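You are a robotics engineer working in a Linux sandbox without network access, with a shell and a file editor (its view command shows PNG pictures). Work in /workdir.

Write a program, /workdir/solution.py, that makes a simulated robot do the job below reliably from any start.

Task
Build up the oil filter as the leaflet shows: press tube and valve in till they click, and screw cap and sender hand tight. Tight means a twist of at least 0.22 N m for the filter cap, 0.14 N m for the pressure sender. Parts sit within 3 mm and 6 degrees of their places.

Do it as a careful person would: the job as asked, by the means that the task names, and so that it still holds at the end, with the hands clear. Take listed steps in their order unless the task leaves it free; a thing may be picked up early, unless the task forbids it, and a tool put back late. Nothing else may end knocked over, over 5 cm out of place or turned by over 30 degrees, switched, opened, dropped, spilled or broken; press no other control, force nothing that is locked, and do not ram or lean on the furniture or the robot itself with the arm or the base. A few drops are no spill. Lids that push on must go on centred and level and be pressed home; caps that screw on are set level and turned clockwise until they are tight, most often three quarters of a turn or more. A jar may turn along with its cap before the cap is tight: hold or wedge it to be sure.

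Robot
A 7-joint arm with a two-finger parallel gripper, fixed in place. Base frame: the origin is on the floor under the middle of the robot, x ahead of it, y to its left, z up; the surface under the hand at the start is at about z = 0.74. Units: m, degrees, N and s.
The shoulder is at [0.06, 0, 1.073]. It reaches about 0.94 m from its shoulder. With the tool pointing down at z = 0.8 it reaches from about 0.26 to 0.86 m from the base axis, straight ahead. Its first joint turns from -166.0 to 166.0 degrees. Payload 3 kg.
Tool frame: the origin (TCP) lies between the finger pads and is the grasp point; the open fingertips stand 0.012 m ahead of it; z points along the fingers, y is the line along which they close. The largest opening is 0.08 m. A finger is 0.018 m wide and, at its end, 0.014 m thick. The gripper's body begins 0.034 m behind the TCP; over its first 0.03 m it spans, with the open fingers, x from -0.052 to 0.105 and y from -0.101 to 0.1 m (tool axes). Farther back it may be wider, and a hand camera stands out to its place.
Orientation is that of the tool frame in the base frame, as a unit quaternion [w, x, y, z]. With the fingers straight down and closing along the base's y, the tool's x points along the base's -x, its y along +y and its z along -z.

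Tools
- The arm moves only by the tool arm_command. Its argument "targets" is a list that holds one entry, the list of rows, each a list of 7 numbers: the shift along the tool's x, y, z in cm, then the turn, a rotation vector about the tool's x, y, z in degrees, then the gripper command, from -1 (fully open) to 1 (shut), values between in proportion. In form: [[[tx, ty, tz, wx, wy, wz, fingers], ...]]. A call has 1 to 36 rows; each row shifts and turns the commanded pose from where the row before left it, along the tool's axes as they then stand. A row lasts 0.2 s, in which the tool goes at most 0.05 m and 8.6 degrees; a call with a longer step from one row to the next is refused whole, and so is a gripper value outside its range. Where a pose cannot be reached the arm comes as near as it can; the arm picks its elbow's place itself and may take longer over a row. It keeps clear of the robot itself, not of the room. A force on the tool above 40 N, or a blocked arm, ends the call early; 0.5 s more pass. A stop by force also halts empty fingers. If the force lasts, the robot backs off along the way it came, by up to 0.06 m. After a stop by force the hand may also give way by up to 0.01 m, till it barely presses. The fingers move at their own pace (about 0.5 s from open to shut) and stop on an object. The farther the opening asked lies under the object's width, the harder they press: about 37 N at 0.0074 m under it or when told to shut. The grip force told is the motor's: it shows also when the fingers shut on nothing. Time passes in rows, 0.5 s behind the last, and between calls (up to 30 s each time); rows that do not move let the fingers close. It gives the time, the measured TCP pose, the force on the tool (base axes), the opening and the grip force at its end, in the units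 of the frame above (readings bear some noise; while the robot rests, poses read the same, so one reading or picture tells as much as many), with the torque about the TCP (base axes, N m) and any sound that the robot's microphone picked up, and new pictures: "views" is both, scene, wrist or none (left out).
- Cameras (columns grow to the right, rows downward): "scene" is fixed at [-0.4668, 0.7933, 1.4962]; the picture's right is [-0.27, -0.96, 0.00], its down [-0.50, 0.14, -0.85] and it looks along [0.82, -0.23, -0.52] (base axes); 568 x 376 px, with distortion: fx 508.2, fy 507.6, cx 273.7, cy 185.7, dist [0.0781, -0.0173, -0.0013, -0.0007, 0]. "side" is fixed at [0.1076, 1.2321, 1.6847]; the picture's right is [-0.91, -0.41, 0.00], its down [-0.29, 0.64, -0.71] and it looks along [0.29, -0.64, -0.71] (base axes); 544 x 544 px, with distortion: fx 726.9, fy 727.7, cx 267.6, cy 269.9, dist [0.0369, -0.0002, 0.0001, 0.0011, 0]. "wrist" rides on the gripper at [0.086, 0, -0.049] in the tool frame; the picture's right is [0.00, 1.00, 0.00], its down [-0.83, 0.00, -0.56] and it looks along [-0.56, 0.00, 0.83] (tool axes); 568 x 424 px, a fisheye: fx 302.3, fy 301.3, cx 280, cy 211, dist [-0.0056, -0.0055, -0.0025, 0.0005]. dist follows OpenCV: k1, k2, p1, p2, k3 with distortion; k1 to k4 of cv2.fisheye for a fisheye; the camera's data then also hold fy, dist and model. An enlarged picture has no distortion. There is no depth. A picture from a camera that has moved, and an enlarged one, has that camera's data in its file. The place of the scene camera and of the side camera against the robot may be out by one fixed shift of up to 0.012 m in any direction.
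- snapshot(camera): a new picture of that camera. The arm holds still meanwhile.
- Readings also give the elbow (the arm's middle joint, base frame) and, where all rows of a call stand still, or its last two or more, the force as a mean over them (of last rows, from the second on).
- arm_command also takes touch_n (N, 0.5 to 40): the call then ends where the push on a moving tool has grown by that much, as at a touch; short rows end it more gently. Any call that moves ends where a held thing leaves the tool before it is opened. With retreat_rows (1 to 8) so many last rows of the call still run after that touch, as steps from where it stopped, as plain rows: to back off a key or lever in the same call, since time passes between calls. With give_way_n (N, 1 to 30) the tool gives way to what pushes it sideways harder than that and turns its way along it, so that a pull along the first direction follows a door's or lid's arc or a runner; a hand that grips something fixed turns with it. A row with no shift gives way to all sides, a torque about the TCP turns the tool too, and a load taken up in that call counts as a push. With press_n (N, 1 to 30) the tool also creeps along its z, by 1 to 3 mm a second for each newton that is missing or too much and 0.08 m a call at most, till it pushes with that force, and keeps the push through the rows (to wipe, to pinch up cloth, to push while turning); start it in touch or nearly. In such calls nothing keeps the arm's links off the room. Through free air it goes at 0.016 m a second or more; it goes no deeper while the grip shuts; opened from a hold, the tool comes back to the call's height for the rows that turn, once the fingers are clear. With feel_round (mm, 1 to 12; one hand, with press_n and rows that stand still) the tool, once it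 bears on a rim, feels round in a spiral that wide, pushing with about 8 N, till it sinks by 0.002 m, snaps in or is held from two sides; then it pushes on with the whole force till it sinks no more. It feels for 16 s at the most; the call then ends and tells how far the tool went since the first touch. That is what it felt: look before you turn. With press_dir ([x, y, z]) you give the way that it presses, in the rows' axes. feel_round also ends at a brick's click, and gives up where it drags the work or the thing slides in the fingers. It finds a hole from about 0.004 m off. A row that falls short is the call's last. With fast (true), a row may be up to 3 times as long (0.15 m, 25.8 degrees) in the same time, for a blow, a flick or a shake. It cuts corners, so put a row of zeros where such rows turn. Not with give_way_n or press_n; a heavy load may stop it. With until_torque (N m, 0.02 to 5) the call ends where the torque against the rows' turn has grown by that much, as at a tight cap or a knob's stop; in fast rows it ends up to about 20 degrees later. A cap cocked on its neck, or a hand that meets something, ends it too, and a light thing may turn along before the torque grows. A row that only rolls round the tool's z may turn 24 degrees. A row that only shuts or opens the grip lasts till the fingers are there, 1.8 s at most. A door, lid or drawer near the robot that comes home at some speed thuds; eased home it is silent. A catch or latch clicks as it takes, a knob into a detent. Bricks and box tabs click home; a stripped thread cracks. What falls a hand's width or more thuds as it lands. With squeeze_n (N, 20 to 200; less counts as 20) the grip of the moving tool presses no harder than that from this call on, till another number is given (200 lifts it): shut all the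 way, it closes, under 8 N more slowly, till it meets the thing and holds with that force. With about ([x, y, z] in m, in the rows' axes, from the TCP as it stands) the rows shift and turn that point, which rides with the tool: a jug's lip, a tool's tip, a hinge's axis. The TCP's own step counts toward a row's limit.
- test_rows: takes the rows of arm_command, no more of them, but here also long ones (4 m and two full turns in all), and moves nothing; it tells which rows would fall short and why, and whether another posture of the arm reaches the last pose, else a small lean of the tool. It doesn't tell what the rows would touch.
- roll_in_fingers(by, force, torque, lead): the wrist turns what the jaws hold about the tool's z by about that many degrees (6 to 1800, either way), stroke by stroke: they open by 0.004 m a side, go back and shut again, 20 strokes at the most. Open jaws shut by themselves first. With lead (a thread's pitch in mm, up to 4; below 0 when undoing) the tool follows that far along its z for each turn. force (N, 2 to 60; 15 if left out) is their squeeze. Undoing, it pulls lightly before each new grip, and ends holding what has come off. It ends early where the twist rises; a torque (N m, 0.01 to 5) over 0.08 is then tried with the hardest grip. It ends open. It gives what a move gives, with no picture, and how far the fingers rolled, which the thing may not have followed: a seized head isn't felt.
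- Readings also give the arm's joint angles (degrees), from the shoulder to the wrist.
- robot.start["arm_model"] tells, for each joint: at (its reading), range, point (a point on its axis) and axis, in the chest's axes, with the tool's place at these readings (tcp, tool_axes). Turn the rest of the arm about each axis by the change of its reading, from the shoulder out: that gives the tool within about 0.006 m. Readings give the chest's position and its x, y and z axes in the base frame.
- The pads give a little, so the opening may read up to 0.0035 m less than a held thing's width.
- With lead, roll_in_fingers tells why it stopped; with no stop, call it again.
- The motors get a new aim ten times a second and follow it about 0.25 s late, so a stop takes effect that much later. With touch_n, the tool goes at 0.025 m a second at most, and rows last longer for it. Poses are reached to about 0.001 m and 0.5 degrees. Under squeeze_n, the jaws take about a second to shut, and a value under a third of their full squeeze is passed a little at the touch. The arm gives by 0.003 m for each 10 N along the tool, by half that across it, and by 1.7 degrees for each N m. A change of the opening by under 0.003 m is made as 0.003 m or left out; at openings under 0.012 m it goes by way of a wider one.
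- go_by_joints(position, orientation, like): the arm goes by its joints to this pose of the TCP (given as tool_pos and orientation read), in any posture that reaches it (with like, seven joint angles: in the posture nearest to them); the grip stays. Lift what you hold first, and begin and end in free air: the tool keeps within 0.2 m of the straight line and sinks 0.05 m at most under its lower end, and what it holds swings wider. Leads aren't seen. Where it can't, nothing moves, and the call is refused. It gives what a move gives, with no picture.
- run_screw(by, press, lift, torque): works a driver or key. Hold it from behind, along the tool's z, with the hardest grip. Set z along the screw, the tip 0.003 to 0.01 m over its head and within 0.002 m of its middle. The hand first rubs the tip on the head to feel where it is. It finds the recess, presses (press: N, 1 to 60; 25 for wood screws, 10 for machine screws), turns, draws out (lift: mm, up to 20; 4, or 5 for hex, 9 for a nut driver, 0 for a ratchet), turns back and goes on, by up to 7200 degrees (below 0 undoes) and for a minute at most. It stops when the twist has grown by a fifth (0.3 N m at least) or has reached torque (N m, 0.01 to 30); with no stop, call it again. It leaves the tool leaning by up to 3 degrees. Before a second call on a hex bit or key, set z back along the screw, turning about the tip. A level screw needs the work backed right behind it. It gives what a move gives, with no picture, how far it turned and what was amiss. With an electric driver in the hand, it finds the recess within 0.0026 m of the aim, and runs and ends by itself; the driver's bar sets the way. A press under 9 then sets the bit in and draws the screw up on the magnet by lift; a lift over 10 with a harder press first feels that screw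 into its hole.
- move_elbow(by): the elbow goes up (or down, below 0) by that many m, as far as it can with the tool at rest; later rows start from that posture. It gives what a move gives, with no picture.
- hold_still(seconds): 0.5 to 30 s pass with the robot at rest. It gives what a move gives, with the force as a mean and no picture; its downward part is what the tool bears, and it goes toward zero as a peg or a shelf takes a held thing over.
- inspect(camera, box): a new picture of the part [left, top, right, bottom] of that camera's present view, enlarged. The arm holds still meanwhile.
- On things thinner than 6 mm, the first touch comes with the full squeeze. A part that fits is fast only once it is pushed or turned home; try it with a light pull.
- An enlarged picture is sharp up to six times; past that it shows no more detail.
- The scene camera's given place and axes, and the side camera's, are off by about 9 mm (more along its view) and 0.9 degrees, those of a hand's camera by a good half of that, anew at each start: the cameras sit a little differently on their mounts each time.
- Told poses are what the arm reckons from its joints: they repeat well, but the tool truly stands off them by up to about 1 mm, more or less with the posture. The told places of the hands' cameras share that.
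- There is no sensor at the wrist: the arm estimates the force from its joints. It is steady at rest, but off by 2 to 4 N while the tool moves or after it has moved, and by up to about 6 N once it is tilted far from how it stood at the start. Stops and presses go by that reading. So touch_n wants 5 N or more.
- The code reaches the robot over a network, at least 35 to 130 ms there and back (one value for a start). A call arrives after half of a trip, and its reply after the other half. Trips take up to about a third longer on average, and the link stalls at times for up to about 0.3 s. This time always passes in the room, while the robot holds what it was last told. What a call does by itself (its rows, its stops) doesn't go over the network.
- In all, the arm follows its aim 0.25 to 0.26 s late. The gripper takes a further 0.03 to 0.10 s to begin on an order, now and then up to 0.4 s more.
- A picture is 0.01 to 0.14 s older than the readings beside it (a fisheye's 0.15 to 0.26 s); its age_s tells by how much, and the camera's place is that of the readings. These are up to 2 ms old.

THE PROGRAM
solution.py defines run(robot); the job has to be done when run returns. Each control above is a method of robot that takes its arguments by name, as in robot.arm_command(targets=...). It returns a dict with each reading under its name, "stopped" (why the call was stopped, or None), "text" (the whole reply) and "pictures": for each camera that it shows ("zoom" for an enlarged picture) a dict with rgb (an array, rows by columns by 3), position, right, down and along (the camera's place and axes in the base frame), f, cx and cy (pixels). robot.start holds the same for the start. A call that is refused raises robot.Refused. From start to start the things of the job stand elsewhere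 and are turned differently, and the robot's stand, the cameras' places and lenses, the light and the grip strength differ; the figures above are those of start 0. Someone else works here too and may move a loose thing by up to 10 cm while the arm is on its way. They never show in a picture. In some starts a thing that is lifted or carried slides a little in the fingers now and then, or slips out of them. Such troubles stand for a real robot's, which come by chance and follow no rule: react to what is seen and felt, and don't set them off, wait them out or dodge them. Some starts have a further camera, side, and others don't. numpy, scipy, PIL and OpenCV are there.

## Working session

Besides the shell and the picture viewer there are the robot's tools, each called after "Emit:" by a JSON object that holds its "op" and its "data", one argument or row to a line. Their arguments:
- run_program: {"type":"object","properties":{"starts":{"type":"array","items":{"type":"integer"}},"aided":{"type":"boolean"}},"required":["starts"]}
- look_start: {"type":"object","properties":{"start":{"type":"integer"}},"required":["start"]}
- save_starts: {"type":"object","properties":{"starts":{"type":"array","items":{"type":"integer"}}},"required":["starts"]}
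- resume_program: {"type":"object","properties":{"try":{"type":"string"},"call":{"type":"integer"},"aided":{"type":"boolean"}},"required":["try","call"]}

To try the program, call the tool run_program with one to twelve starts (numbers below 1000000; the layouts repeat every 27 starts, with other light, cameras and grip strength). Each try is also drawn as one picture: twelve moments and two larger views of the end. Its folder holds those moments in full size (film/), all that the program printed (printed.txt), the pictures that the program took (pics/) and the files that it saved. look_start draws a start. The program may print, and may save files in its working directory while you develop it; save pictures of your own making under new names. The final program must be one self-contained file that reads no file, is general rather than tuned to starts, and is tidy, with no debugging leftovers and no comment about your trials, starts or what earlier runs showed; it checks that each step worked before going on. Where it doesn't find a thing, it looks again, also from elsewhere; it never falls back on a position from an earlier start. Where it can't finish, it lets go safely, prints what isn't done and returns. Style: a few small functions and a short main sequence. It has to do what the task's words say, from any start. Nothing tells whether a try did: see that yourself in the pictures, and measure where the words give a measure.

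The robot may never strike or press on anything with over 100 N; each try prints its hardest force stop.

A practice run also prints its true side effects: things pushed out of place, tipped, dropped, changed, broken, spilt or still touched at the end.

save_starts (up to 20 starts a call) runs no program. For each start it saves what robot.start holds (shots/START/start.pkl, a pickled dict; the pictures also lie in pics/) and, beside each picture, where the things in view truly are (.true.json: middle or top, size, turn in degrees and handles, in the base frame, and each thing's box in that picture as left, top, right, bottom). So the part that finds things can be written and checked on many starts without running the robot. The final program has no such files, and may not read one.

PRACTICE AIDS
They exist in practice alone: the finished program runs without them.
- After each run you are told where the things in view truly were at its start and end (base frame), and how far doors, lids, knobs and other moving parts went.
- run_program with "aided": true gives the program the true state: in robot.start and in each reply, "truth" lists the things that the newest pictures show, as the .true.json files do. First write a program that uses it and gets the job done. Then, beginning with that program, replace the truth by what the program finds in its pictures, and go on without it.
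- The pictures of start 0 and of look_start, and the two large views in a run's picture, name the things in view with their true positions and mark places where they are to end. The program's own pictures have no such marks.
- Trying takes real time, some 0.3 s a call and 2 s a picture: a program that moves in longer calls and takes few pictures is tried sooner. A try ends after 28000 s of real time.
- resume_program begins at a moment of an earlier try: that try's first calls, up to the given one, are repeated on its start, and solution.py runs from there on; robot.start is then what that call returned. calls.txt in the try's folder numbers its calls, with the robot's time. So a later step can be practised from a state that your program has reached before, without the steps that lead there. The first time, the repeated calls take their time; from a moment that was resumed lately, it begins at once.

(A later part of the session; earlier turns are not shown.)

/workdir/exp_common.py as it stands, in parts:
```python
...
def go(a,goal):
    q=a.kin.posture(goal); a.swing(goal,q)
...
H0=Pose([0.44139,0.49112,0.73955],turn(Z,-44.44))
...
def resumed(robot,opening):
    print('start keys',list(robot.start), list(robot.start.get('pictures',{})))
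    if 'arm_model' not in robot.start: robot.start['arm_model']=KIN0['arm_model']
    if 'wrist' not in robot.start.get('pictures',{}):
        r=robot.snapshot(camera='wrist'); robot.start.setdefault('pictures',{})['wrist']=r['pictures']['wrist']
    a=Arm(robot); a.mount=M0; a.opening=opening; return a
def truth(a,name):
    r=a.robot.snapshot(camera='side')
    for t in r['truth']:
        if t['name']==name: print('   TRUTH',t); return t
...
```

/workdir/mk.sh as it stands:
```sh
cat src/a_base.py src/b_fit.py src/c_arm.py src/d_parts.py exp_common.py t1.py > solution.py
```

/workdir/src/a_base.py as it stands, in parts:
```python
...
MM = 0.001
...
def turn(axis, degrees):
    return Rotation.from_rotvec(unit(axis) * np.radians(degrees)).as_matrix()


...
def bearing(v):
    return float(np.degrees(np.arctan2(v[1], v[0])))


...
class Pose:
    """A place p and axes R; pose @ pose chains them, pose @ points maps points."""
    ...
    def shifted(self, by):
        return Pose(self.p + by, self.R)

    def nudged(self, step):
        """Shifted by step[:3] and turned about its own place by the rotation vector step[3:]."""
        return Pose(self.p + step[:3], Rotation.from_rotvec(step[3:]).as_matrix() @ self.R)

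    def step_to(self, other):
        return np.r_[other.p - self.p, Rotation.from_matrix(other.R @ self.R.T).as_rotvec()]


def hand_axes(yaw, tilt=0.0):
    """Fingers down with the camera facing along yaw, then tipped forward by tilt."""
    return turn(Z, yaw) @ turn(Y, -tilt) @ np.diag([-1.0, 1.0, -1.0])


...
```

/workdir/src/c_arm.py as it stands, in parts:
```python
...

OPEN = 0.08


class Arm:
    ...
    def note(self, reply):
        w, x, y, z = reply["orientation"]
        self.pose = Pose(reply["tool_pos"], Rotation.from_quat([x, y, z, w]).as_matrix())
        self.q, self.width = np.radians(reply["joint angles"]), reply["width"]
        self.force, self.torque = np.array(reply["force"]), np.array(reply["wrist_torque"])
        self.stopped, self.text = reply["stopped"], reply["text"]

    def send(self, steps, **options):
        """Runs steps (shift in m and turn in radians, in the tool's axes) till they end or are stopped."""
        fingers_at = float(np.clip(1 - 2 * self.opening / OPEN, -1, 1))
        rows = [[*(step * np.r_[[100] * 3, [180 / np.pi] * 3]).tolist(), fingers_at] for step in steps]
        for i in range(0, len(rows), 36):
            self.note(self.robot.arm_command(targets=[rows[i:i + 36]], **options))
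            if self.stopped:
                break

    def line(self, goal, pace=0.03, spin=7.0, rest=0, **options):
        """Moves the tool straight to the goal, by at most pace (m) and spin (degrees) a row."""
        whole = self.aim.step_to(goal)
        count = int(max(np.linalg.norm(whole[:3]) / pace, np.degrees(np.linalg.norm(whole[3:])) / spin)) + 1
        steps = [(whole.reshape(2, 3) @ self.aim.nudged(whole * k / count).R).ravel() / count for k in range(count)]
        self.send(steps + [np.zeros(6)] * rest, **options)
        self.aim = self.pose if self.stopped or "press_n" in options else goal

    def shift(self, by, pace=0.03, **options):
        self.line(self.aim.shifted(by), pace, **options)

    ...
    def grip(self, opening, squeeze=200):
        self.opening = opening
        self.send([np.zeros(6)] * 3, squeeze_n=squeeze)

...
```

```bash
cd /workdir && cut -c1-150 runs/028_start0/printed.txt | head -48; head -30 runs/028_start0/calls.txt | tail -5; tail -12 runs/028_start0/calls.txt | cut -c1-300
```

```text
start keys ['stopped', 'text', 't', 'tool_pos', 'orientation', 'force', 'wrist_torque', 'width', 'grasp_force', 'joint angles', 'elbow', 'chest positi
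0 over dp [  0.4  -0.1 119.9] err [ 0.4 -0.1 -0.1] F [ 2.2  1.  -1. ] w 0.0316 hand 10.3 Tz -0.02  False
0 at dp [-0.2 -0.1  0.5] err [-0.2 -0.1  0.5] F [ 3.4 -0.8 -0.4] w 0.0316 hand 10.4 Tz -0.12  False
0 shut dp [-0.3 -0.1  0.3] err [-0.3 -0.1  0.3] F [ 2.8 -0.5 -0.7] w 0.0181 hand 10.4 Tz -0.08  False
0 turn dp [-0.6 -0.4 -0.4] err [-0.6 -0.4  0.2] F [ 0.7 -0.8  0.4] w 0.0178 hand -99.6 Tz -0.05  False
0 open dp [-0.4 -0.1  0.1] err [-0.4 -0.1  0.7] F [1.2 0.1 0.3] w 0.0319 hand -99.5 Tz 0.01  False
0 back dp [-0.1 -0.1 -0.1] err [-0.1 -0.1  0.5] F [ 2.5 -0.5  0.3] w 0.0319 hand 10.9 Tz -0.13  False
1 shut dp [ 0.1 -0.   0.4] err [ 0.1 -0.   1. ] F [ 2.7 -0.6  0.7] w 0.0178 hand 10.8 Tz -0.12  False
1 turn dp [-0.5 -0.8 -0.2] err [-0.5 -0.8  0.9] F [ 0.8 -3.2  0.6] w 0.0178 hand -99.5 Tz 0.0  False
1 open dp [-0.1  0.1  0.8] err [-0.1  0.1  1.9] F [ 1.4 -0.9  0.8] w 0.0319 hand -99.5 Tz -0.08  False
1 back dp [ 0.2 -0.5  0.2] err [ 0.2 -0.5  1.3] F [ 2.7  1.1 -0.5] w 0.0319 hand 10.9 Tz 0.02  False
2 shut dp [-0.4 -0.2 -0.2] err [-0.4 -0.2  0.9] F [ 1.9  2.1 -0.8] w 0.0178 hand 10.3 Tz -0.04  False
2 turn dp [-0.4 -0.2 -0.6] err [-0.4 -0.2  1. ] F [0.  0.6 0.1] w 0.0178 hand -99.5 Tz -0.01  False
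2 open dp [-0.4 -0.2  0.2] err [-0.4 -0.2  1.8] F [2.  1.1 0.1] w 0.0319 hand -99.5 Tz 0.05  False
2 back dp [ 0.1 -0.1  0.2] err [ 0.1 -0.1  1.8] F [ 2.9 -0.7  1.2] w 0.0319 hand 10.7 Tz -0.08  False
3 shut dp [ 0.2 -0.1  0.2] err [ 0.2 -0.1  1.8] F [ 3.4 -1.5  1.5] w 0.0178 hand 10.7 Tz -0.05  False
3 turn dp [-0.7 -1.  -0.3] err [-0.7 -1.   1.9] F [ 0.3 -2.1  0.2] w 0.0178 hand -99.7 Tz -0.04  False
3 open dp [-0.  -0.   0.2] err [-0.  -0.   2.4] F [ 1.5 -0.7  0.2] w 0.0319 hand -99.7 Tz -0.01  False
3 back dp [-0.2 -0.4  0.1] err [-0.2 -0.4  2.3] F [ 2.3 -0.1  1.3] w 0.0319 hand 10.9 Tz -0.02  False
4 shut dp [-0.2 -0.3 -0.1] err [-0.2 -0.3  2.1] F [ 2.5 -0.2  1.1] w 0.0178 hand 10.5 Tz 0.04  False
4 turn dp [-0.6 -0.4 -0.6] err [-0.6 -0.4  2.1] F [-0.8 -2.4  0.4] w 0.0178 hand -99.9 Tz 0.08  False
4 open dp [-0.  -0.3  0.4] err [-0.  -0.3  3.1] F [ 2.1 -0.2 -0.1] w 0.0319 hand -99.3 Tz -0.13  False
4 back dp [-0.  -0.1  0.3] err [-0.  -0.1  3. ] F [ 3.4  0.9 -1.6] w 0.0319 hand 10.8 Tz -0.06  False
5 shut dp [ 0.1 -0.1  0.5] err [ 0.1 -0.1  3.2] F [ 3.5  0.5 -1.3] w 0.0178 hand 10.6 Tz -0.02  False
5 turn dp [-0.5 -0.8 -0.1] err [-0.5 -0.8  3.1] F [-0.4 -2.9 -0.4] w 0.0178 hand -99.8 Tz 0.03  False
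5 open dp [-0.   0.1  0.3] err [-0.   0.1  3.5] F [ 2.6 -0.7 -0.5] w 0.0319 hand -99.8 Tz 0.03  False
5 back dp [ 0.8 -0.9  0.6] err [ 0.8 -0.9  3.8] F [ 1.4 -0.8  0.4] w 0.0319 hand 10.8 Tz -0.15  False
6 shut dp [ 0.1 -0.1  0.1] err [ 0.1 -0.1  3.3] F [1.3 0.  0.6] w 0.0178 hand 10.6 Tz -0.16  False
6 turn dp [-0.6 -0.7 -0.3] err [-0.6 -0.7  3.5] F [ 0.3 -2.3  0.3] w 0.0178 hand -99.9 Tz 0.02  False
6 open dp [-0.3  0.2  0.6] err [-0.3  0.2  4.4] F [2.2 0.1 0.2] w 0.0319 hand -99.4 Tz 0.04  False
6 back dp [-0.1 -0.3  0.5] err [-0.1 -0.3  4.3] F [2.7 1.1 1.7] w 0.0319 hand 11.0 Tz 0.11  False
7 shut dp [-0.3 -0.1  0.3] err [-0.3 -0.1  4.1] F [ 2.6 -0.5  1.6] w 0.0175 hand 10.3 Tz 0.04  False
7 turn dp [-0.6 -0.2  0. ] err [-0.6 -0.2  4.3] F [-1.1 -3.2  1.7] w 0.0175 hand -99.8 Tz -0.08  False
7 open dp [-0.2  0.5  0. ] err [-0.2  0.5  4.3] F [ 2.  -1.6  1.6] w 0.0316 hand -99.4 Tz -0.01  False
7 back dp [-0.1 -0.   0.4] err [-0.1 -0.   4.7] F [ 1.9 -0.5  0.2] w 0.0316 hand 10.7 Tz -0.12  False
8 shut dp [-0.2  0.1  0.6] err [-0.2  0.1  4.9] F [ 2.5 -0.1  0.4] w 0.0175 hand 10.7 Tz -0.12  False
8 turn dp [-0.4 -0.4  0. ] err [-0.4 -0.4  4.8] F [ 1.3 -2.8  1.5] w 0.0175 hand -99.9 Tz -0.03  False
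8 open dp [-0.1  0.5  0. ] err [-0.1  0.5  4.8] F [ 2.4 -0.6  1.2] w 0.0316 hand -99.4 Tz -0.09  False
8 back dp [-0.1  0.3 -0.1] err [-0.1  0.3  4.7] F [ 2.6 -0.9  0.7] w 0.0316 hand 10.6 Tz -0.21  False
9 shut dp [-0.2 -0.   0.3] err [-0.2 -0.   5.1] F [ 2.4 -0.8  0.9] w 0.0178 hand 10.5 Tz -0.2  False
9 turn dp [-0.5 -0.6 -0.2] err [-0.5 -0.6  5.1] F [-0.5 -1.9  0.4] w 0.0178 hand -99.9 Tz -0.07  False
9 open dp [-0.2  0.5  0.5] err [-0.2  0.5  5.8] F [ 1.5 -0.5  0. ] w 0.0316 hand -99.4 Tz -0.09  False
9 back dp [0.2 0.1 0.2] err [0.2 0.1 5.5] F [ 2.7 -0.1  0.4] w 0.0316 hand 10.6 Tz -0.07  False
10 shut dp [0.2 0.1 0.1] err [0.2 0.1 5.4] F [2.7 0.  0.4] w 0.0178 hand 10.5 Tz -0.06  False
10 turn dp [-0.6 -0.6 -0.3] err [-0.6 -0.6  5.6] F [ 1.8 -2.7  1.4] w 0.0178 hand -99.7 Tz -0.07  False
10 open dp [0.1 0.4 0.4] err [0.1 0.4 6.3] F [3.  0.3 1.1] w 0.0316 hand -99.5 Tz 0.09  False
10 back dp [ 0.1 -0.1  0.1] err [ 0.1 -0.1  6. ] F [ 1.3  0.5 -1.2] w 0.0316 hand 10.7 Tz -0.01  False
11 shut dp [-0.  -0.   0.1] err [-0. -0.  6.] F [ 1.3  0.9 -1.2] w 0.0175 hand 10.6 Tz 0.01  False
26 37.7 s inspect
27 42.8 s go_by_joints
28 42.8 s inspect
29 45.9 s go_by_joints
30 46.0 s inspect
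288 429.3 s arm_command
289 433.1 s arm_command
290 434.4 s arm_command
291 437.8 s arm_command
292 439.1 s arm_command
293 442.9 s arm_command
294 444.2 s arm_command
295 447.6 s arm_command
296 447.6 s snapshot
297 449.0 s arm_command
298 451.4 s arm_command
299 451.4 s snapshot
```

```bash
cd /workdir && cut -c1-170 runs/027_start0/printed.txt | head -60
```

```text
start keys ['stopped', 'text', 't', 'tool_pos', 'orientation', 'force', 'wrist_torque', 'width', 'grasp_force', 'joint angles', 'elbow', 'chest position', 'chest axes', '
0 at dp [-0.4  1.2  0.6] F [ 3.8 -1.1 -0.8] w 0.0316 hand 10.5 Tz -0.21 
0 shut dp [-0.4 -0.2  0.3] F [ 4.5 -3.6  0.4] w 0.0178 hand 10.9 Tz -0.19 
0 turn dp [-0.5 -0.4 -0.1] F [ 2.1 -1.6 -0.4] w 0.0178 hand -99.5 Tz -0.09 
0 open dp [-0.3  1.1 -0.4] F [ 0.6  0.2 -0.4] w 0.0319 hand -99.5 Tz -0.02 
0 back dp [-0.4 -0.4 -1. ] F [ 2.1 -0.7  0.7] w 0.0319 hand 10.8 Tz -0.14 
1 shut dp [-0.7 -0.1 -1. ] F [ 2.  -0.4  1.1] w 0.0178 hand 10.8 Tz -0.1 
1 turn dp [-0.4  0.1 -1.5] F [-0.7 -0.7  0.2] w 0.0178 hand -99.2 Tz -0.05 
1 open dp [-0.4 -0.   0. ] F [2.  0.1 0.2] w 0.0319 hand -99.2 Tz -0.03 
1 back dp [ 0.1 -0.8 -2.3] F [ 2.6  0.8 -0.3] w 0.0319 hand 10.8 Tz -0.18 
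2 shut dp [ 0.3 -0.1 -1.9] F [2.7 2.3 0.2] w 0.0178 hand 10.6 Tz -0.16 
2 turn dp [-0.6 -1.1 -2.6] F [ 0.  -1.6 -0.2] w 0.0178 hand -99.5 Tz -0.02 
2 open dp [-0.  -0.  -1.9] F [ 1.6  0.6 -0.3] w 0.0319 hand -99.5 Tz 0.11 
2 back dp [ 0.5 -0.3 -1.7] F [ 2.7 -0.7  0.5] w 0.0319 hand 11.0 Tz -0.17 
3 shut dp [ 0.3  0.1 -1.7] F [2.8 0.4 0.4] w 0.0178 hand 10.9 Tz -0.14 
3 turn dp [-0.6 -0.8 -2.2] F [-0.3 -2.  -0.2] w 0.0178 hand -99.4 Tz -0.03 
3 open dp [ 0.2 -0.  -1.7] F [ 1.7 -0.3 -0.2] w 0.0319 hand -99.4 Tz -0.07 
3 back dp [-0.2  0.2 -1.8] F [1.9 0.7 0.9] w 0.0319 hand 11.1 Tz 0.03 
4 shut dp [ 0.2 -0.1 -1.6] F [1.4 1.7 1.3] w 0.0178 hand 11.0 Tz 0.07 
4 turn dp [-0.3 -0.8 -2.3] F [-2.2 -1.7  0.2] w 0.0178 hand -99.3 Tz 0.11 
4 open dp [ 0.3 -0.1 -1.8] F [ 1.8 -0.2 -0.4] w 0.0319 hand -99.3 Tz -0.02 
4 back dp [ 0.2 -0.2 -2.7] F [ 3.6  0.6 -1. ] w 0.0319 hand 10.8 Tz -0.08 
5 shut dp [-0.2 -0.2 -3.2] F [ 3.3  1.3 -0.4] w 0.0178 hand 11.0 Tz -0.07 
5 turn dp [-0.3 -0.3 -3.8] F [ 2.2 -3.6 -0.2] w 0.0178 hand -99.4 Tz 0.03 
5 open dp [-0.1  0.3 -2.9] F [ 2.2 -1.  -0.6] w 0.0319 hand -99.4 Tz 0.03 
5 back dp [-0.1 -0.3 -2.5] F [ 1.2 -0.7  0. ] w 0.0319 hand 10.7 Tz -0.13 
6 shut dp [-0.2 -0.1 -2.5] F [1. 0. 0.] w 0.0178 hand 10.6 Tz -0.14 
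6 turn dp [-0.4 -0.2 -3. ] F [ 1.1 -3.1  0.8] w 0.0178 hand -99.4 Tz 0.0 
6 open dp [-0.   0.5 -2.7] F [ 2.3 -0.5  0.7] w 0.0319 hand -99.4 Tz 0.07 
6 back dp [-0.  -0.4 -3.6] F [2.6 0.9 1.4] w 0.0319 hand 11.0 Tz 0.09 
7 shut dp [-0.2 -0.  -3.6] F [2.6 2.1 1.5] w 0.0181 hand 10.9 Tz 0.05 
7 turn dp [-0.7 -0.7 -3.9] F [ 0.7 -2.   1.8] w 0.0181 hand -99.3 Tz -0.05 
7 open dp [-0.7 -0.7 -3.9] F [ 1.9 -1.7  1.7] w 0.0321 hand -99.3 Tz -0.08 
7 back dp [ 0.3  0.3 -4.8] F [ 1.7 -0.6  0.3] w 0.0321 hand 11.0 Tz -0.11 
8 shut dp [ 0.4  0.1 -4.8] F [ 1.4 -2.   0.4] w 0.0178 hand 10.3 Tz -0.08 
8 turn dp [-0.5 -1.1 -5.2] F [ 0.2 -2.9  1.5] w 0.0178 hand -99.8 Tz -0.04 
8 open dp [-0.5 -1.2 -5.2] F [ 3.1 -0.1  1.5] w 0.0319 hand -99.9 Tz -0.04 
8 back dp [ 1.4  1.3 -4.3] F [ 1.3 -0.1  0.4] w 0.0319 hand 11.3 Tz -0.08 
9 shut dp [ 1.9  0.4 -4.2] F [ 2.  -3.5  0.9] w 0.0178 hand 11.3 Tz -0.05 
9 turn dp [-0.7 -2.4 -4.7] F [ -4.9 -11.2  -0.2] w 0.0178 hand -99.0 Tz -0.01 
9 open dp [-0.7 -2.5 -4.8] F [ 2.8  0.8 -0.2] w 0.0319 hand -98.9 Tz 0.05 
9 back dp [ 1.6  3.9 -4.9] F [1.  0.9 0.4] w 0.0319 hand 10.6 Tz -0.06 
10 shut dp [ 2.5  0.5 -4.7] F [-0.3 -8.4  2.2] w 0.0178 hand 10.6 Tz -0.06 
10 turn dp [-1.1 -3.2 -5. ] F [-11.1 -19.1   2. ] w 0.0178 hand -99.3 Tz -0.04 
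10 open dp [-1.2 -3.3 -5. ] F [ 1.7 -0.8  0.4] w 0.0319 hand -99.2 Tz -0.03 
10 back dp [ 3.4  6.6 -4.8] F [ 3.3 -0.3  0. ] w 0.0319 hand 10.6 Tz -0.07 
11 shut dp [ 4.8  1.  -5.1] F [  1.1 -15.6   4.4] w 0.0178 hand 10.6 Tz -0.06 
11 turn dp [-1.1 -4.4 -5.8] F [-17.1 -30.3   6.9] w 0.0178 hand -99.8 Tz 0.18 
11 open dp [-1.2 -4.5 -5.8] F [2.7 0.8 0.7] w 0.0319 hand -99.7 Tz 0.04 
11 back dp [ 5.2  8.  -7. ] F [ 0.5 -4.2 -0.7] w 0.0324 hand 11.0 Tz -0.08 
12 shut dp [ 6.9  1.3 -7. ] F [  0.  -19.5   2.1] w 0.0178 hand 10.9 Tz 0.09 
12 turn dp [ 5.1 -5.  -7. ] F [ 2.  -1.   4.4] w 0.0178 hand -42.3 Tz 0.21 stopped in row 9: the force on the tool 
```

```bash
cd /workdir && cat > t1.py <<'E'
def run(robot):
    a=resumed(robot,0.032)
    B=H0@np.array([0.08,0,0.0319])+[0.0003,0,0]; hy=bearing(H0.R[:,0])
    k=0; G=Pose(41*MM*Z,hand_axes(0,-35))
    P=(Pose(B,turn(Z,hy+55))@G).shifted(0.12*Z)
    def st(tag): print(k,tag,'dp',((a.pose.p-P.p)*1e3).round(1),'err',((a.pose.p-a.aim.p)*1e3).round(1),np.degrees(a.aim.step_to(a.pose)[3:]).round(1),'F',a.force,'w',a.width,(a.stopped or '')[:60])
    go(a,P); st('over')
    for k in range(6):
        a.shift(-0.00053*Z,0.00004); st('tiny rows')
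    for k in range(6):
        a.shift(0.00053*Z,0.001); st('one row')
    for k in range(3):
        a.line(Pose(a.aim.p-0.00053*Z,turn(Z,-110)@a.aim.R),spin=8,rest=2); st('turn')
        a.line(Pose(a.aim.p,turn(Z,110)@a.aim.R),spin=8); st('back')
    for k in range(3):
        a.line(Pose(a.aim.p-0.00053*Z,turn(Z,-110)@a.aim.R),spin=8,rest=2,until_torque=0.4); st('turnT')
        a.line(Pose(a.aim.p,turn(Z,110)@a.aim.R),spin=8); st('back')
    for k in range(3):
        a.grip(0); st('shut')
        a.line(Pose(a.aim.p-0.00053*Z,turn(Z,-110)@a.aim.R),spin=8,rest=2); st('turn')
        a.grip(0.032); st('open')
        a.line(Pose(a.aim.p,turn(Z,110)@a.aim.R),spin=8); st('back')
    for k in range(6):
        a.shift(0.0003*X,0.001); st('x')
    for k in range(6):
        a.shift(-0.0003*X,0.001,rest=2); st('-x')
E
sh mk.sh
```

```text
(no output)
```

Emit:
{"op": "resume_program", "data": {
  "try": "023_start0",
  "call": 240,
  "aided": true
}}

```text
start 0: the program ran to its end; ended at 426 s after 50 calls; force stops 0; side effects: none; picture: runs/029_start0/film.png
truly, at the start (base frame, m): filter element middle [0.585, 0.54, 0.771], turned 90.0 degrees; sealing ring middle [0.565, 0.363, 0.766], turned -43.0 degrees; centre tube middle [0.615, 0.452, 0.783], turned -43.0 degrees; bypass valve middle [0.365, 0.392, 0.751], turned -59.0 degrees; filter cap middle [0.366, 0.674, 0.773], turned -95.0 degrees; pressure sender middle [0.635, 0.239, 0.751], turned -2.0 degrees; slim relay middle [0.159, 0.716, 0.763], turned -45.0 degrees; cube relay middle [0.122, 0.753, 0.763], turned -45.0 degrees; cube relay middle [0.199, 0.756, 0.763], turned -45.0 degrees
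truly, at the end (base frame, m): sealing ring middle [0.442, 0.492, 0.782], turned -45.0 degrees; filter cap middle [0.442, 0.491, 0.831], turned -64.0 degrees; pressure sender middle [0.499, 0.435, 0.796], turned -169.0 degrees; parts board middle [0.592, 0.392, 0.752], turned -43.0 degrees; leaflet middle [0.685, 0.706, 0.873], turned -45.0 degrees
] F [3.  0.3 1.6] w 0.0316 
1 turnT dp [-0.2 -0.4  2.7] err [-0.2 -0.4  5.4] [ 0.1  0.1 -0.2] F [ 2.3  0.  -0.2] w 0.0316 
1 back dp [-0.1 -0.7  3.1] err [-0.1 -0.7  5.8] [ 0.1 -0.2  0.1] F [1.8 0.  0.8] w 0.0316 
2 turnT dp [-0.6 -0.6  3.2] err [-0.6 -0.6  6.4] [ 0.  -0.2 -0.2] F [2.3 0.6 0.5] w 0.0316 
2 back dp [ 0.5 -0.4  3.7] err [ 0.5 -0.4  6.9] [-0.1 -0.   0.3] F [3.2 0.4 0.4] w 0.0316 
0 shut dp [ 0.2 -0.2  3.2] err [ 0.2 -0.2  6.4] [-0.1  0.1 -0.1] F [3.1 0.8 0.2] w 0.0 
0 turn dp [0.1 0.1 3. ] err [0.1 0.1 6.8] [0.2 0.  0.1] F [ 3.9 -0.1 -1.1] w 0.0 
0 open dp [0.1 0.1 3. ] err [0.1 0.1 6.8] [0.2 0.  0.1] F [ 3.8  0.  -1.1] w 0.0321 
0 back dp [-0.2 -0.   3.2] err [-0.2 -0.   7. ] [0.  0.1 0.3] F [1.2 0.6 0.9] w 0.0321 
1 shut dp [-0.3 -0.   3.1] err [-0.3 -0.   6.9] [0.1 0.1 0.1] F [1.2 0.5 0.9] w 0.0 
1 turn dp [-0.5 -0.3  2.4] err [-0.5 -0.3  6.7] [ 0.2 -0.   0.1] F [2.1 0.7 0.3] w 0.0 
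1 open dp [-0.3 -0.3  2.9] err [-0.3 -0.3  7.2] [ 0.2 -0.   0.1] F [ 2.  -0.1  0.3] w 0.0321 
1 back dp [0.5 0.4 3.4] err [0.5 0.4 7.7] [-0.1 -0.2  0.2] F [ 3.4 -0.2 -0.7] w 0.0321 
2 shut dp [0.4 0.3 3.5] err [0.4 0.3 7.8] [-0.1 -0.2  0.1] F [ 3.6 -0.4 -0.6] w 0.0 
2 turn dp [ 0.1 -0.4  3.5] err [ 0.1 -0.4  8.3] [ 0.  -0.2 -0.2] F [2.5 1.7 1.1] w 0.0 
2 open dp [ 0.1 -0.4  3.5] err [ 0.1 -0.4  8.3] [ 0.  -0.2 -0.2] F [2.4 1.6 1.2] w 0.0321 
2 back dp [ 0.3 -0.2  3. ] err [ 0.3 -0.2  7.8] [-0.2 -0.1  0.2] F [2.8 0.3 1.1] w 0.0321 
0 x dp [-0.  -0.1  3. ] err [-0.3 -0.1  7.8] [-0.3 -0.1  0.1] F [2.7 0.1 1.3] w 0.0321 
1 x dp [-0.  -0.1  3. ] err [-0.6 -0.1  7.8] [-0.3 -0.1  0.1] F [2.7 0.1 1.4] w 0.0321 
2 x dp [ 1.1 -0.2  3. ] err [ 0.2 -0.2  7.8] [-0.3 -0.2 -0. ] F [2.9 0.  1.4] w 0.0321 
3 x dp [ 0.6 -0.1  3. ] err [-0.6 -0.1  7.8] [-0.3 -0.1  0.1] F [2.8 0.1 1.3] w 0.0321 
4 x dp [ 1.7 -0.3  3. ] err [ 0.2 -0.3  7.8] [-0.3 -0.1  0.1] F [2.5 0.2 0.8] w 0.0321 
5 x dp [ 1.6 -0.3  2.9] err [-0.2 -0.3  7.7] [-0.3 -0.1  0.1] F [2.6 0.2 0.9] w 0.0321 
0 -x dp [ 1.6 -0.3  3. ] err [ 0.1 -0.3  7.8] [-0.3 -0.1  0.1] F [2.5 0.2 0.9] w 0.0321 
1 -x dp [ 1.6 -0.3  3. ] err [ 0.4 -0.3  7.8] [-0.3 -0.1  0.1] F [2.6 0.1 0.9] w 0.0321 
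2 -x dp [0.4 0.1 3.1] err [-0.5  0.1  7.9] [-0.3 -0.1  0.1] F [3.  0.2 0.7] w 0.0321 
3 -x dp [0.4 0.1 3.1] err [-0.2  0.1  7.9] [-0.3 -0.1  0.1] F [2.9 0.2 0.8] w 0.0321 
4 -x dp [0.4 0.1 3.1] err [0.1 0.1 7.9] [-0.3 -0.1  0.1] F [3.  0.2 0.8] w 0.0321 
5 -x dp [-0.3  0.2  3.1] err [-0.3  0.2  7.9] [-0.3 -0.1  0.1] F [3.2 0.1 1. ] w 0.0321
```

```bash
cd /workdir && cut -c1-150 runs/029_start0/printed.txt
```

```text
start keys ['stopped', 'text', 't', 'tool_pos', 'orientation', 'force', 'wrist_torque', 'width', 'grasp_force', 'joint angles', 'elbow', 'chest positi
0 over dp [ 0.4 -0.1 -0.1] err [ 0.4 -0.1 -0.1] [-0.3 -0.1 -0.2] F [ 2.2  1.  -1. ] w 0.0316 
0 tiny rows dp [ 0.3 -0.1 -0.3] err [ 0.3 -0.1  0.3] [-0.3 -0.1 -0.1] F [ 2.2  1.1 -1. ] w 0.0316 
1 tiny rows dp [ 0.3 -0.1 -0.4] err [ 0.3 -0.1  0.7] [-0.3 -0.1 -0.1] F [ 2.1  1.  -1. ] w 0.0316 
2 tiny rows dp [ 0.3 -0.1 -0.3] err [ 0.3 -0.1  1.3] [-0.3 -0.1 -0.1] F [ 2.   1.  -0.9] w 0.0316 
3 tiny rows dp [ 0.3 -0.1 -0.4] err [ 0.3 -0.1  1.8] [-0.3 -0.1 -0.1] F [ 2.1  1.  -1. ] w 0.0316 
4 tiny rows dp [ 0.3 -0.1 -0.3] err [ 0.3 -0.1  2.4] [-0.3 -0.1 -0.1] F [ 2.1  1.1 -1. ] w 0.0316 
5 tiny rows dp [ 0.3 -0.1 -0.3] err [ 0.3 -0.1  2.9] [-0.3 -0.1 -0.1] F [ 2.  1. -1.] w 0.0316 
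0 one row dp [ 0.3 -0.   0.9] err [ 0.3 -0.   3.6] [-0.3 -0.1 -0.1] F [ 2.1  0.7 -0.9] w 0.0316 
1 one row dp [ 0.3 -0.1  0.8] err [ 0.3 -0.1  3. ] [-0.3 -0.1 -0.1] F [ 2.   0.8 -1.1] w 0.0316 
2 one row dp [ 0.3 -0.1  1.9] err [ 0.3 -0.1  3.5] [-0.3 -0.1 -0.1] F [ 2.1  0.6 -1. ] w 0.0316 
3 one row dp [ 0.2 -0.2  1.8] err [ 0.2 -0.2  2.9] [-0.3 -0.1 -0.1] F [ 2.2  0.6 -1. ] w 0.0316 
4 one row dp [ 0.2 -0.4  2.6] err [ 0.2 -0.4  3.2] [-0.3 -0.1 -0.1] F [ 2.   0.5 -1. ] w 0.0316 
5 one row dp [ 0.2 -0.4  2.5] err [ 0.2 -0.4  2.5] [-0.3 -0.1 -0.1] F [ 1.9  0.6 -0.8] w 0.0316 
0 turn dp [-0.1 -0.4  2.8] err [-0.1 -0.4  3.4] [ 0.1 -0.   0.1] F [ 1.3 -0.9  0.3] w 0.0316 
0 back dp [ 0.3 -0.4  2.6] err [ 0.3 -0.4  3.2] [-0.1 -0.1  0.1] F [ 3.7 -0.6  1.5] w 0.0316 
1 turn dp [-0.2 -0.5  3.2] err [-0.2 -0.5  4.3] [ 0.1  0.  -0.1] F [ 1.2  0.2 -0.2] w 0.0316 
1 back dp [-0.1 -0.   2.8] err [-0.1 -0.   3.9] [-0.1  0.1  0.1] F [ 2.2  0.8 -0.4] w 0.0316 
2 turn dp [-0.4 -0.4  2.7] err [-0.4 -0.4  4.3] [ 0.1  0.1 -0.2] F [ 4.3 -1.1 -0.3] w 0.0316 
2 back dp [-0.4 -0.8  2.7] err [-0.4 -0.8  4.3] [ 0.3  0.2 -0.1] F [ 2.3 -0.1  0.8] w 0.0316 
0 turnT dp [-0.3 -0.   2.4] err [-0.3 -0.   4.6] [ 0.2  0.1 -0.2] F [ 2.1  0.9 -0.5] w 0.0316 
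0 back dp [-0.3 -0.3  2.8] err [-0.3 -0.3  5. ] [ 0.2 -0.1 -0. ] F [3.  0.3 1.6] w 0.0316 
1 turnT dp [-0.2 -0.4  2.7] err [-0.2 -0.4  5.4] [ 0.1  0.1 -0.2] F [ 2.3  0.  -0.2] w 0.0316 
1 back dp [-0.1 -0.7  3.1] err [-0.1 -0.7  5.8] [ 0.1 -0.2  0.1] F [1.8 0.  0.8] w 0.0316 
2 turnT dp [-0.6 -0.6  3.2] err [-0.6 -0.6  6.4] [ 0.  -0.2 -0.2] F [2.3 0.6 0.5] w 0.0316 
2 back dp [ 0.5 -0.4  3.7] err [ 0.5 -0.4  6.9] [-0.1 -0.   0.3] F [3.2 0.4 0.4] w 0.0316 
0 shut dp [ 0.2 -0.2  3.2] err [ 0.2 -0.2  6.4] [-0.1  0.1 -0.1] F [3.1 0.8 0.2] w 0.0 
0 turn dp [0.1 0.1 3. ] err [0.1 0.1 6.8] [0.2 0.  0.1] F [ 3.9 -0.1 -1.1] w 0.0 
0 open dp [0.1 0.1 3. ] err [0.1 0.1 6.8] [0.2 0.  0.1] F [ 3.8  0.  -1.1] w 0.0321 
0 back dp [-0.2 -0.   3.2] err [-0.2 -0.   7. ] [0.  0.1 0.3] F [1.2 0.6 0.9] w 0.0321 
1 shut dp [-0.3 -0.   3.1] err [-0.3 -0.   6.9] [0.1 0.1 0.1] F [1.2 0.5 0.9] w 0.0 
1 turn dp [-0.5 -0.3  2.4] err [-0.5 -0.3  6.7] [ 0.2 -0.   0.1] F [2.1 0.7 0.3] w 0.0 
1 open dp [-0.3 -0.3  2.9] err [-0.3 -0.3  7.2] [ 0.2 -0.   0.1] F [ 2.  -0.1  0.3] w 0.0321 
1 back dp [0.5 0.4 3.4] err [0.5 0.4 7.7] [-0.1 -0.2  0.2] F [ 3.4 -0.2 -0.7] w 0.0321 
2 shut dp [0.4 0.3 3.5] err [0.4 0.3 7.8] [-0.1 -0.2  0.1] F [ 3.6 -0.4 -0.6] w 0.0 
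2 turn dp [ 0.1 -0.4  3.5] err [ 0.1 -0.4  8.3] [ 0.  -0.2 -0.2] F [2.5 1.7 1.1] w 0.0 
2 open dp [ 0.1 -0.4  3.5] err [ 0.1 -0.4  8.3] [ 0.  -0.2 -0.2] F [2.4 1.6 1.2] w 0.0321 
2 back dp [ 0.3 -0.2  3. ] err [ 0.3 -0.2  7.8] [-0.2 -0.1  0.2] F [2.8 0.3 1.1] w 0.0321 
0 x dp [-0.  -0.1  3. ] err [-0.3 -0.1  7.8] [-0.3 -0.1  0.1] F [2.7 0.1 1.3] w 0.0321 
1 x dp [-0.  -0.1  3. ] err [-0.6 -0.1  7.8] [-0.3 -0.1  0.1] F [2.7 0.1 1.4] w 0.0321 
2 x dp [ 1.1 -0.2  3. ] err [ 0.2 -0.2  7.8] [-0.3 -0.2 -0. ] F [2.9 0.  1.4] w 0.0321 
3 x dp [ 0.6 -0.1  3. ] err [-0.6 -0.1  7.8] [-0.3 -0.1  0.1] F [2.8 0.1 1.3] w 0.0321 
4 x dp [ 1.7 -0.3  3. ] err [ 0.2 -0.3  7.8] [-0.3 -0.1  0.1] F [2.5 0.2 0.8] w 0.0321 
5 x dp [ 1.6 -0.3  2.9] err [-0.2 -0.3  7.7] [-0.3 -0.1  0.1] F [2.6 0.2 0.9] w 0.0321 
0 -x dp [ 1.6 -0.3  3. ] err [ 0.1 -0.3  7.8] [-0.3 -0.1  0.1] F [2.5 0.2 0.9] w 0.0321 
1 -x dp [ 1.6 -0.3  3. ] err [ 0.4 -0.3  7.8] [-0.3 -0.1  0.1] F [2.6 0.1 0.9] w 0.0321 
2 -x dp [0.4 0.1 3.1] err [-0.5  0.1  7.9] [-0.3 -0.1  0.1] F [3.  0.2 0.7] w 0.0321 
3 -x dp [0.4 0.1 3.1] err [-0.2  0.1  7.9] [-0.3 -0.1  0.1] F [2.9 0.2 0.8] w 0.0321 
4 -x dp [0.4 0.1 3.1] err [0.1 0.1 7.9] [-0.3 -0.1  0.1] F [3.  0.2 0.8] w 0.0321 
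5 -x dp [-0.3  0.2  3.1] err [-0.3  0.2  7.9] [-0.3 -0.1  0.1] F [3.2 0.1 1. ] w 0.0321 
```

```bash
cd /workdir && cat > t1.py <<'E'
def run(robot):
    a=resumed(robot,0.032)
    B=H0@np.array([0.08,0,0.0319])+[0.0003,0,0]; hy=bearing(H0.R[:,0])
    P=Pose(B+0.2*Z,hand_axes(45,0))
    go(a,P)
    for d in (0.03,0.045,0.06,0.09,0.11,0.14,0.16,0.24,0.44,0.56):
        p=a.pose
        a.send([np.r_[0,0,-d*MM,0,0,0]]*108); print('z',d,'expected',round(d*108,1),'got',((a.pose.p-p.p)*1e3).round(1))
        go(a,P)
    for d in (0.03,0.06,0.14):
        p=a.pose
        a.send([np.r_[0.001,0,-d*MM,0,0,0],np.r_[-0.001,0,-d*MM,0,0,0]]*54); print('z with x',d,'expected',round(d*108,1),'got',((a.pose.p-p.p)*1e3).round(1))
        go(a,P)
    for d in (0.004,0.014,0.04,0.06,0.14,0.44):
        p=a.pose
        a.send([np.r_[0,0,0,0,0,np.radians(d)]]*108); print('rot',d,'expected',round(d*108,1),'got',np.degrees(p.step_to(a.pose)[3:]).round(1))
        go(a,P)
E
sh mk.sh
```

```text
(no output)
```

Emit:
{"op": "resume_program", "data": {
  "try": "023_start0",
  "call": 240,
  "aided": true
}}

```text
start 0: the program ran to its end; ended at 776 s after 78 calls; force stops 0; side effects: none; picture: runs/030_start0/film.png
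truly, at the start (base frame, m): filter element middle [0.585, 0.54, 0.771], turned 90.0 degrees; sealing ring middle [0.565, 0.363, 0.766], turned -43.0 degrees; centre tube middle [0.615, 0.452, 0.783], turned -43.0 degrees; bypass valve middle [0.365, 0.392, 0.751], turned -59.0 degrees; filter cap middle [0.366, 0.674, 0.773], turned -95.0 degrees; pressure sender middle [0.635, 0.239, 0.751], turned -2.0 degrees; slim relay middle [0.159, 0.716, 0.763], turned -45.0 degrees; cube relay middle [0.122, 0.753, 0.763], turned -45.0 degrees; cube relay middle [0.199, 0.756, 0.763], turned -45.0 degrees
truly, at the end (base frame, m): sealing ring middle [0.442, 0.492, 0.782], turned -45.0 degrees; filter cap middle [0.442, 0.491, 0.831], turned -64.0 degrees; pressure sender middle [0.499, 0.435, 0.796], turned -169.0 degrees; parts board middle [0.592, 0.392, 0.752], turned -43.0 degrees; leaflet middle [0.685, 0.706, 0.873], turned -45.0 degrees
start keys ['stopped', 'text', 't', 'tool_pos', 'orientation', 'force', 'wrist_torque', 'width', 'grasp_force', 'joint angles', 'elbow', 'chest position', 'chest axes', '4.54 times; it has an f, cx and cy of its own', 'truth', 'pictures', 'arm_model'] ['zoom']
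z 0.03 expected 3.2 got [ 0.2 -0.1  0.3]
z 0.045 expected 4.9 got [ 0.  -0.1  0. ]
z 0.06 expected 6.5 got [ 0.   0.  11.2]
z 0.09 expected 9.7 got [ 0.2  0.  11.1]
z 0.11 expected 11.9 got [-1.  0. 11.]
z 0.14 expected 15.1 got [ 0.   0.1 10.1]
z 0.16 expected 17.3 got [ 0.2 -0.5 21.5]
z 0.24 expected 25.9 got [-0.1 -0.6 21.3]
z 0.44 expected 47.5 got [-0.3  0.3 42.4]
z 0.56 expected 60.5 got [ 0.2  0.  65.1]
z with x 0.03 expected 3.2 got [-0.3 -0.1  0.2]
z with x 0.06 expected 6.5 got [ 0.   0.  10.7]
z with x 0.14 expected 15.1 got [-0.3 -0.2 10.4]
rot 0.004 expected 0.4 got [0. 0. 0.]
rot 0.014 expected 1.5 got [ 0.  0. -1.]
rot 0.04 expected 4.3 got [ 0.   0.  -4.5]
rot 0.06 expected 6.5 got [ 0.   0.  -6.5]
rot 0.14 expected 15.1 got [  0.    0.  -15.2]
rot 0.44 expected 47.5 got [  0.2  -0.2 -47.8]
```

```bash
cd /workdir && python - <<'E'
s=open('src/c_arm.py').read()
a=s.index("    def send("); b=s.index("    def shift(")
s=s[:a]+'''    def follow(self, poses, **options):
        """Leads the tool through the poses, one a row, till they end or it is stopped."""
        rows = []
        for pose in poses:
            step = (self.aim.step_to(pose).reshape(2, 3) @ self.aim.R).ravel()
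            row = np.round(step * ROW_UNITS, 2)
            self.aim = self.aim @ Pose().nudged(row / ROW_UNITS)
            rows.append([*row.tolist(), float(np.clip(1 - 2 * self.opening / OPEN, -1, 1))])
        for i in range(0, len(rows), 36):
            self.note(self.robot.arm_command(targets=[rows[i:i + 36]], **options))
            if self.stopped:
                break
        if self.stopped or "press_n" in options:
            self.aim = self.pose

    def line(self, goal, pace=0.03, spin=7.0, rest=0, **options):
        """Moves the tool straight to the goal, by at most pace (m) and spin (degrees) a row."""
        whole = self.aim.step_to(goal)
        count = int(max(np.linalg.norm(whole[:3]) / pace, np.degrees(np.linalg.norm(whole[3:])) / spin)) + 1
        self.follow([self.aim.nudged(whole * k / count) for k in range(1, count + 1)] + [goal] * rest, **options)

'''+s[b:]
s=s.replace("self.send([np.zeros(6)] * 3, squeeze_n=squeeze)","self.follow([self.aim] * 3, squeeze_n=squeeze)")
s=s.replace("OPEN = 0.08\n","OPEN = 0.08\nROW_UNITS = np.repeat([100, 180 / np.pi], 3)\n")
open('src/c_arm.py','w').write(s)
E
cat > t1.py <<'E'
def run(robot):
    a=resumed(robot,0.0)
    B=H0@np.array([0.08,0,0.0319])+[0.0003,0,0]; hy=bearing(H0.R[:,0])
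    k=0; G=Pose(41*MM*Z,hand_axes(0,-35))
    P=Pose(B-0.005*Z,turn(Z,hy+55))@G
    def st(tag): print(k,tag,'dp',((a.pose.p-P.p)*1e3).round(1),'F',a.force,'w',a.width,'hand',round(bearing(a.pose.R[:,1])-90,1),"T",a.torque,(a.stopped or '')[:60], 'heard' in a.text and a.text)
    a.grip(0.032); st('open'); a.line(P,spin=8); st('back'); a.grip(0); st('shut')
    for k in range(40):
        a.line(Pose(a.aim.p,turn(Z,-2)@a.aim.R),spin=1,rest=2); st('creep')
        if k%5==0: truth(a,'pressure sender')
        if a.stopped: break
    a.grip(0.032); st('open'); truth(a,'pressure sender')
E
sh mk.sh; grep -n "" runs/028_start0/calls.txt | tail -3
```

```text
297:297 449.0 s arm_command
298:298 451.4 s arm_command
299:299 451.4 s snapshot
```

Emit:
{"op": "resume_program", "data": {
  "try": "028_start0",
  "call": 299,
  "aided": true
}}

```text
start 0: the program ran to its end; ended at 520 s after 54 calls; force stops 0; side effects: none; picture: runs/031_start0/film.png
truly, at the start (base frame, m): filter element middle [0.585, 0.54, 0.771], turned 90.0 degrees; sealing ring middle [0.565, 0.363, 0.766], turned -43.0 degrees; centre tube middle [0.615, 0.452, 0.783], turned -43.0 degrees; bypass valve middle [0.365, 0.392, 0.751], turned -59.0 degrees; filter cap middle [0.366, 0.674, 0.773], turned -95.0 degrees; pressure sender middle [0.635, 0.239, 0.751], turned -2.0 degrees; slim relay middle [0.159, 0.716, 0.763], turned -45.0 degrees; cube relay middle [0.122, 0.753, 0.763], turned -45.0 degrees; cube relay middle [0.199, 0.756, 0.763], turned -45.0 degrees
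truly, at the end (base frame, m): sealing ring middle [0.442, 0.492, 0.782], turned -45.0 degrees; filter cap middle [0.442, 0.491, 0.831], turned -64.0 degrees; pressure sender middle [0.499, 0.435, 0.79], turned -169.0 degrees; parts board middle [0.592, 0.392, 0.752], turned -43.0 degrees; leaflet middle [0.685, 0.706, 0.873], turned -45.0 degrees; cube relay middle [0.199, 0.756, 0.763], turned -45.0 degrees; slim relay middle [0.159, 0.716, 0.763], turned -45.0 degrees; fuse puller middle [0.238, 0.795, 0.765], turned -45.0 degrees
dp [-0.7 -0.2 -0.1] F [-0.6  0.9 -0.6] w 0.0178 hand -32.5 T [0.08 0.24 0.24]  False
22 creep dp [-0.5 -0.3 -0.1] F [ 1.8  0.3 -0.9] w 0.0178 hand -34.7 T [0.04 0.17 0.25]  False
23 creep dp [-0.3 -0.4 -0.1] F [ 2.3 -0.4 -0.6] w 0.0178 hand -36.8 T [0.14 0.2  0.21]  False
24 creep dp [-0.1 -0.5 -0.1] F [ 1.1 -2.7 -1. ] w 0.0178 hand -38.8 T [0.21 0.12 0.09]  False
25 creep dp [-0.  -0.6 -0.2] F [ 2.  -3.2 -0.4] w 0.0178 hand -40.7 T [0.24 0.17 0.16]  False
   TRUTH {'name': 'pressure sender', 'centre': [0.499, 0.435, 0.79], 'size': [0.028, 0.024, 0.049], 'yaw': -169.0, 'tilt': 0, 'foot_top_z': [0.765, 0.814]}
26 creep dp [-0.2 -0.4 -0.2] F [ 0.7 -4.2 -0.4] w 0.0178 hand -42.9 T [0.17 0.18 0.17]  False
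27 creep dp [-0.3 -0.3 -0.2] F [ 1.9 -3.3 -0.9] w 0.0178 hand -44.6 T [0.13 0.18 0.23]  False
28 creep dp [-0.4 -0.2 -0.2] F [ 3.5 -0.9 -1.2] w 0.0178 hand -46.4 T [0.11 0.3  0.33]  False
29 creep dp [-0.4 -0.2 -0.2] F [ 3.8  0.7 -1.7] w 0.0178 hand -48.6 T [0.09 0.37 0.43]  False
30 creep dp [-0.4 -0.2 -0.2] F [ 2.5  0.7 -1. ] w 0.0178 hand -50.4 T [0.16 0.27 0.38]  False
   TRUTH {'name': 'pressure sender', 'centre': [0.499, 0.435, 0.79], 'size': [0.028, 0.024, 0.049], 'yaw': -169.0, 'tilt': 0, 'foot_top_z': [0.765, 0.814]}
31 creep dp [-0.3 -0.3 -0.3] F [ 4.1  0.8 -1.3] w 0.0178 hand -52.7 T [0.13 0.24 0.35]  False
32 creep dp [-0.4 -0.2 -0.3] F [ 3.9  0.8 -1.2] w 0.0178 hand -54.8 T [0.08 0.3  0.33]  False
33 creep dp [-0.4 -0.2 -0.3] F [ 3.8  0.8 -1.1] w 0.0181 hand -56.7 T [0.   0.28 0.3 ]  False
34 creep dp [-0.4 -0.3 -0.3] F [ 3.   0.9 -0.9] w 0.0178 hand -58.8 T [-0.02  0.18  0.18]  False
35 creep dp [-0.4 -0.3 -0.3] F [ 3.4  1.3 -0.8] w 0.0178 hand -60.6 T [-0.05  0.25  0.2 ]  False
   TRUTH {'name': 'pressure sender', 'centre': [0.499, 0.435, 0.79], 'size': [0.028, 0.024, 0.049], 'yaw': -169.0, 'tilt': 0, 'foot_top_z': [0.765, 0.814]}
36 creep dp [-0.5 -0.2 -0.2] F [3.3 1.1 0. ] w 0.0178 hand -62.9 T [-0.05  0.17  0.2 ]  False
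37 creep dp [-0.4 -0.3 -0.3] F [ 4.4  0.4 -0.4] w 0.0178 hand -64.7 T [0.01 0.26 0.32]  False
38 creep dp [-0.4 -0.1 -0.3] F [3.8 0.  0. ] w 0.0178 hand -66.7 T [-0.05  0.12  0.35]  False
39 creep dp [-0.4 -0.2 -0.3] F [ 4.6 -0.3 -0.1] w 0.0178 hand -68.7 T [0.06 0.12 0.47]  False
39 open dp [-0.5 -0.2 -0.2] F [ 3.6 -0.7 -0.6] w 0.0319 hand -69.3 T [0.14 0.17 0.2 ]  False
   TRUTH {'name': 'pressure sender', 'centre': [0.499, 0.435, 0.79], 'size': [0.028, 0.024, 0.049], 'yaw': -169.0, 'tilt': 0, 'foot_top_z': [0.765, 0.814]}
```

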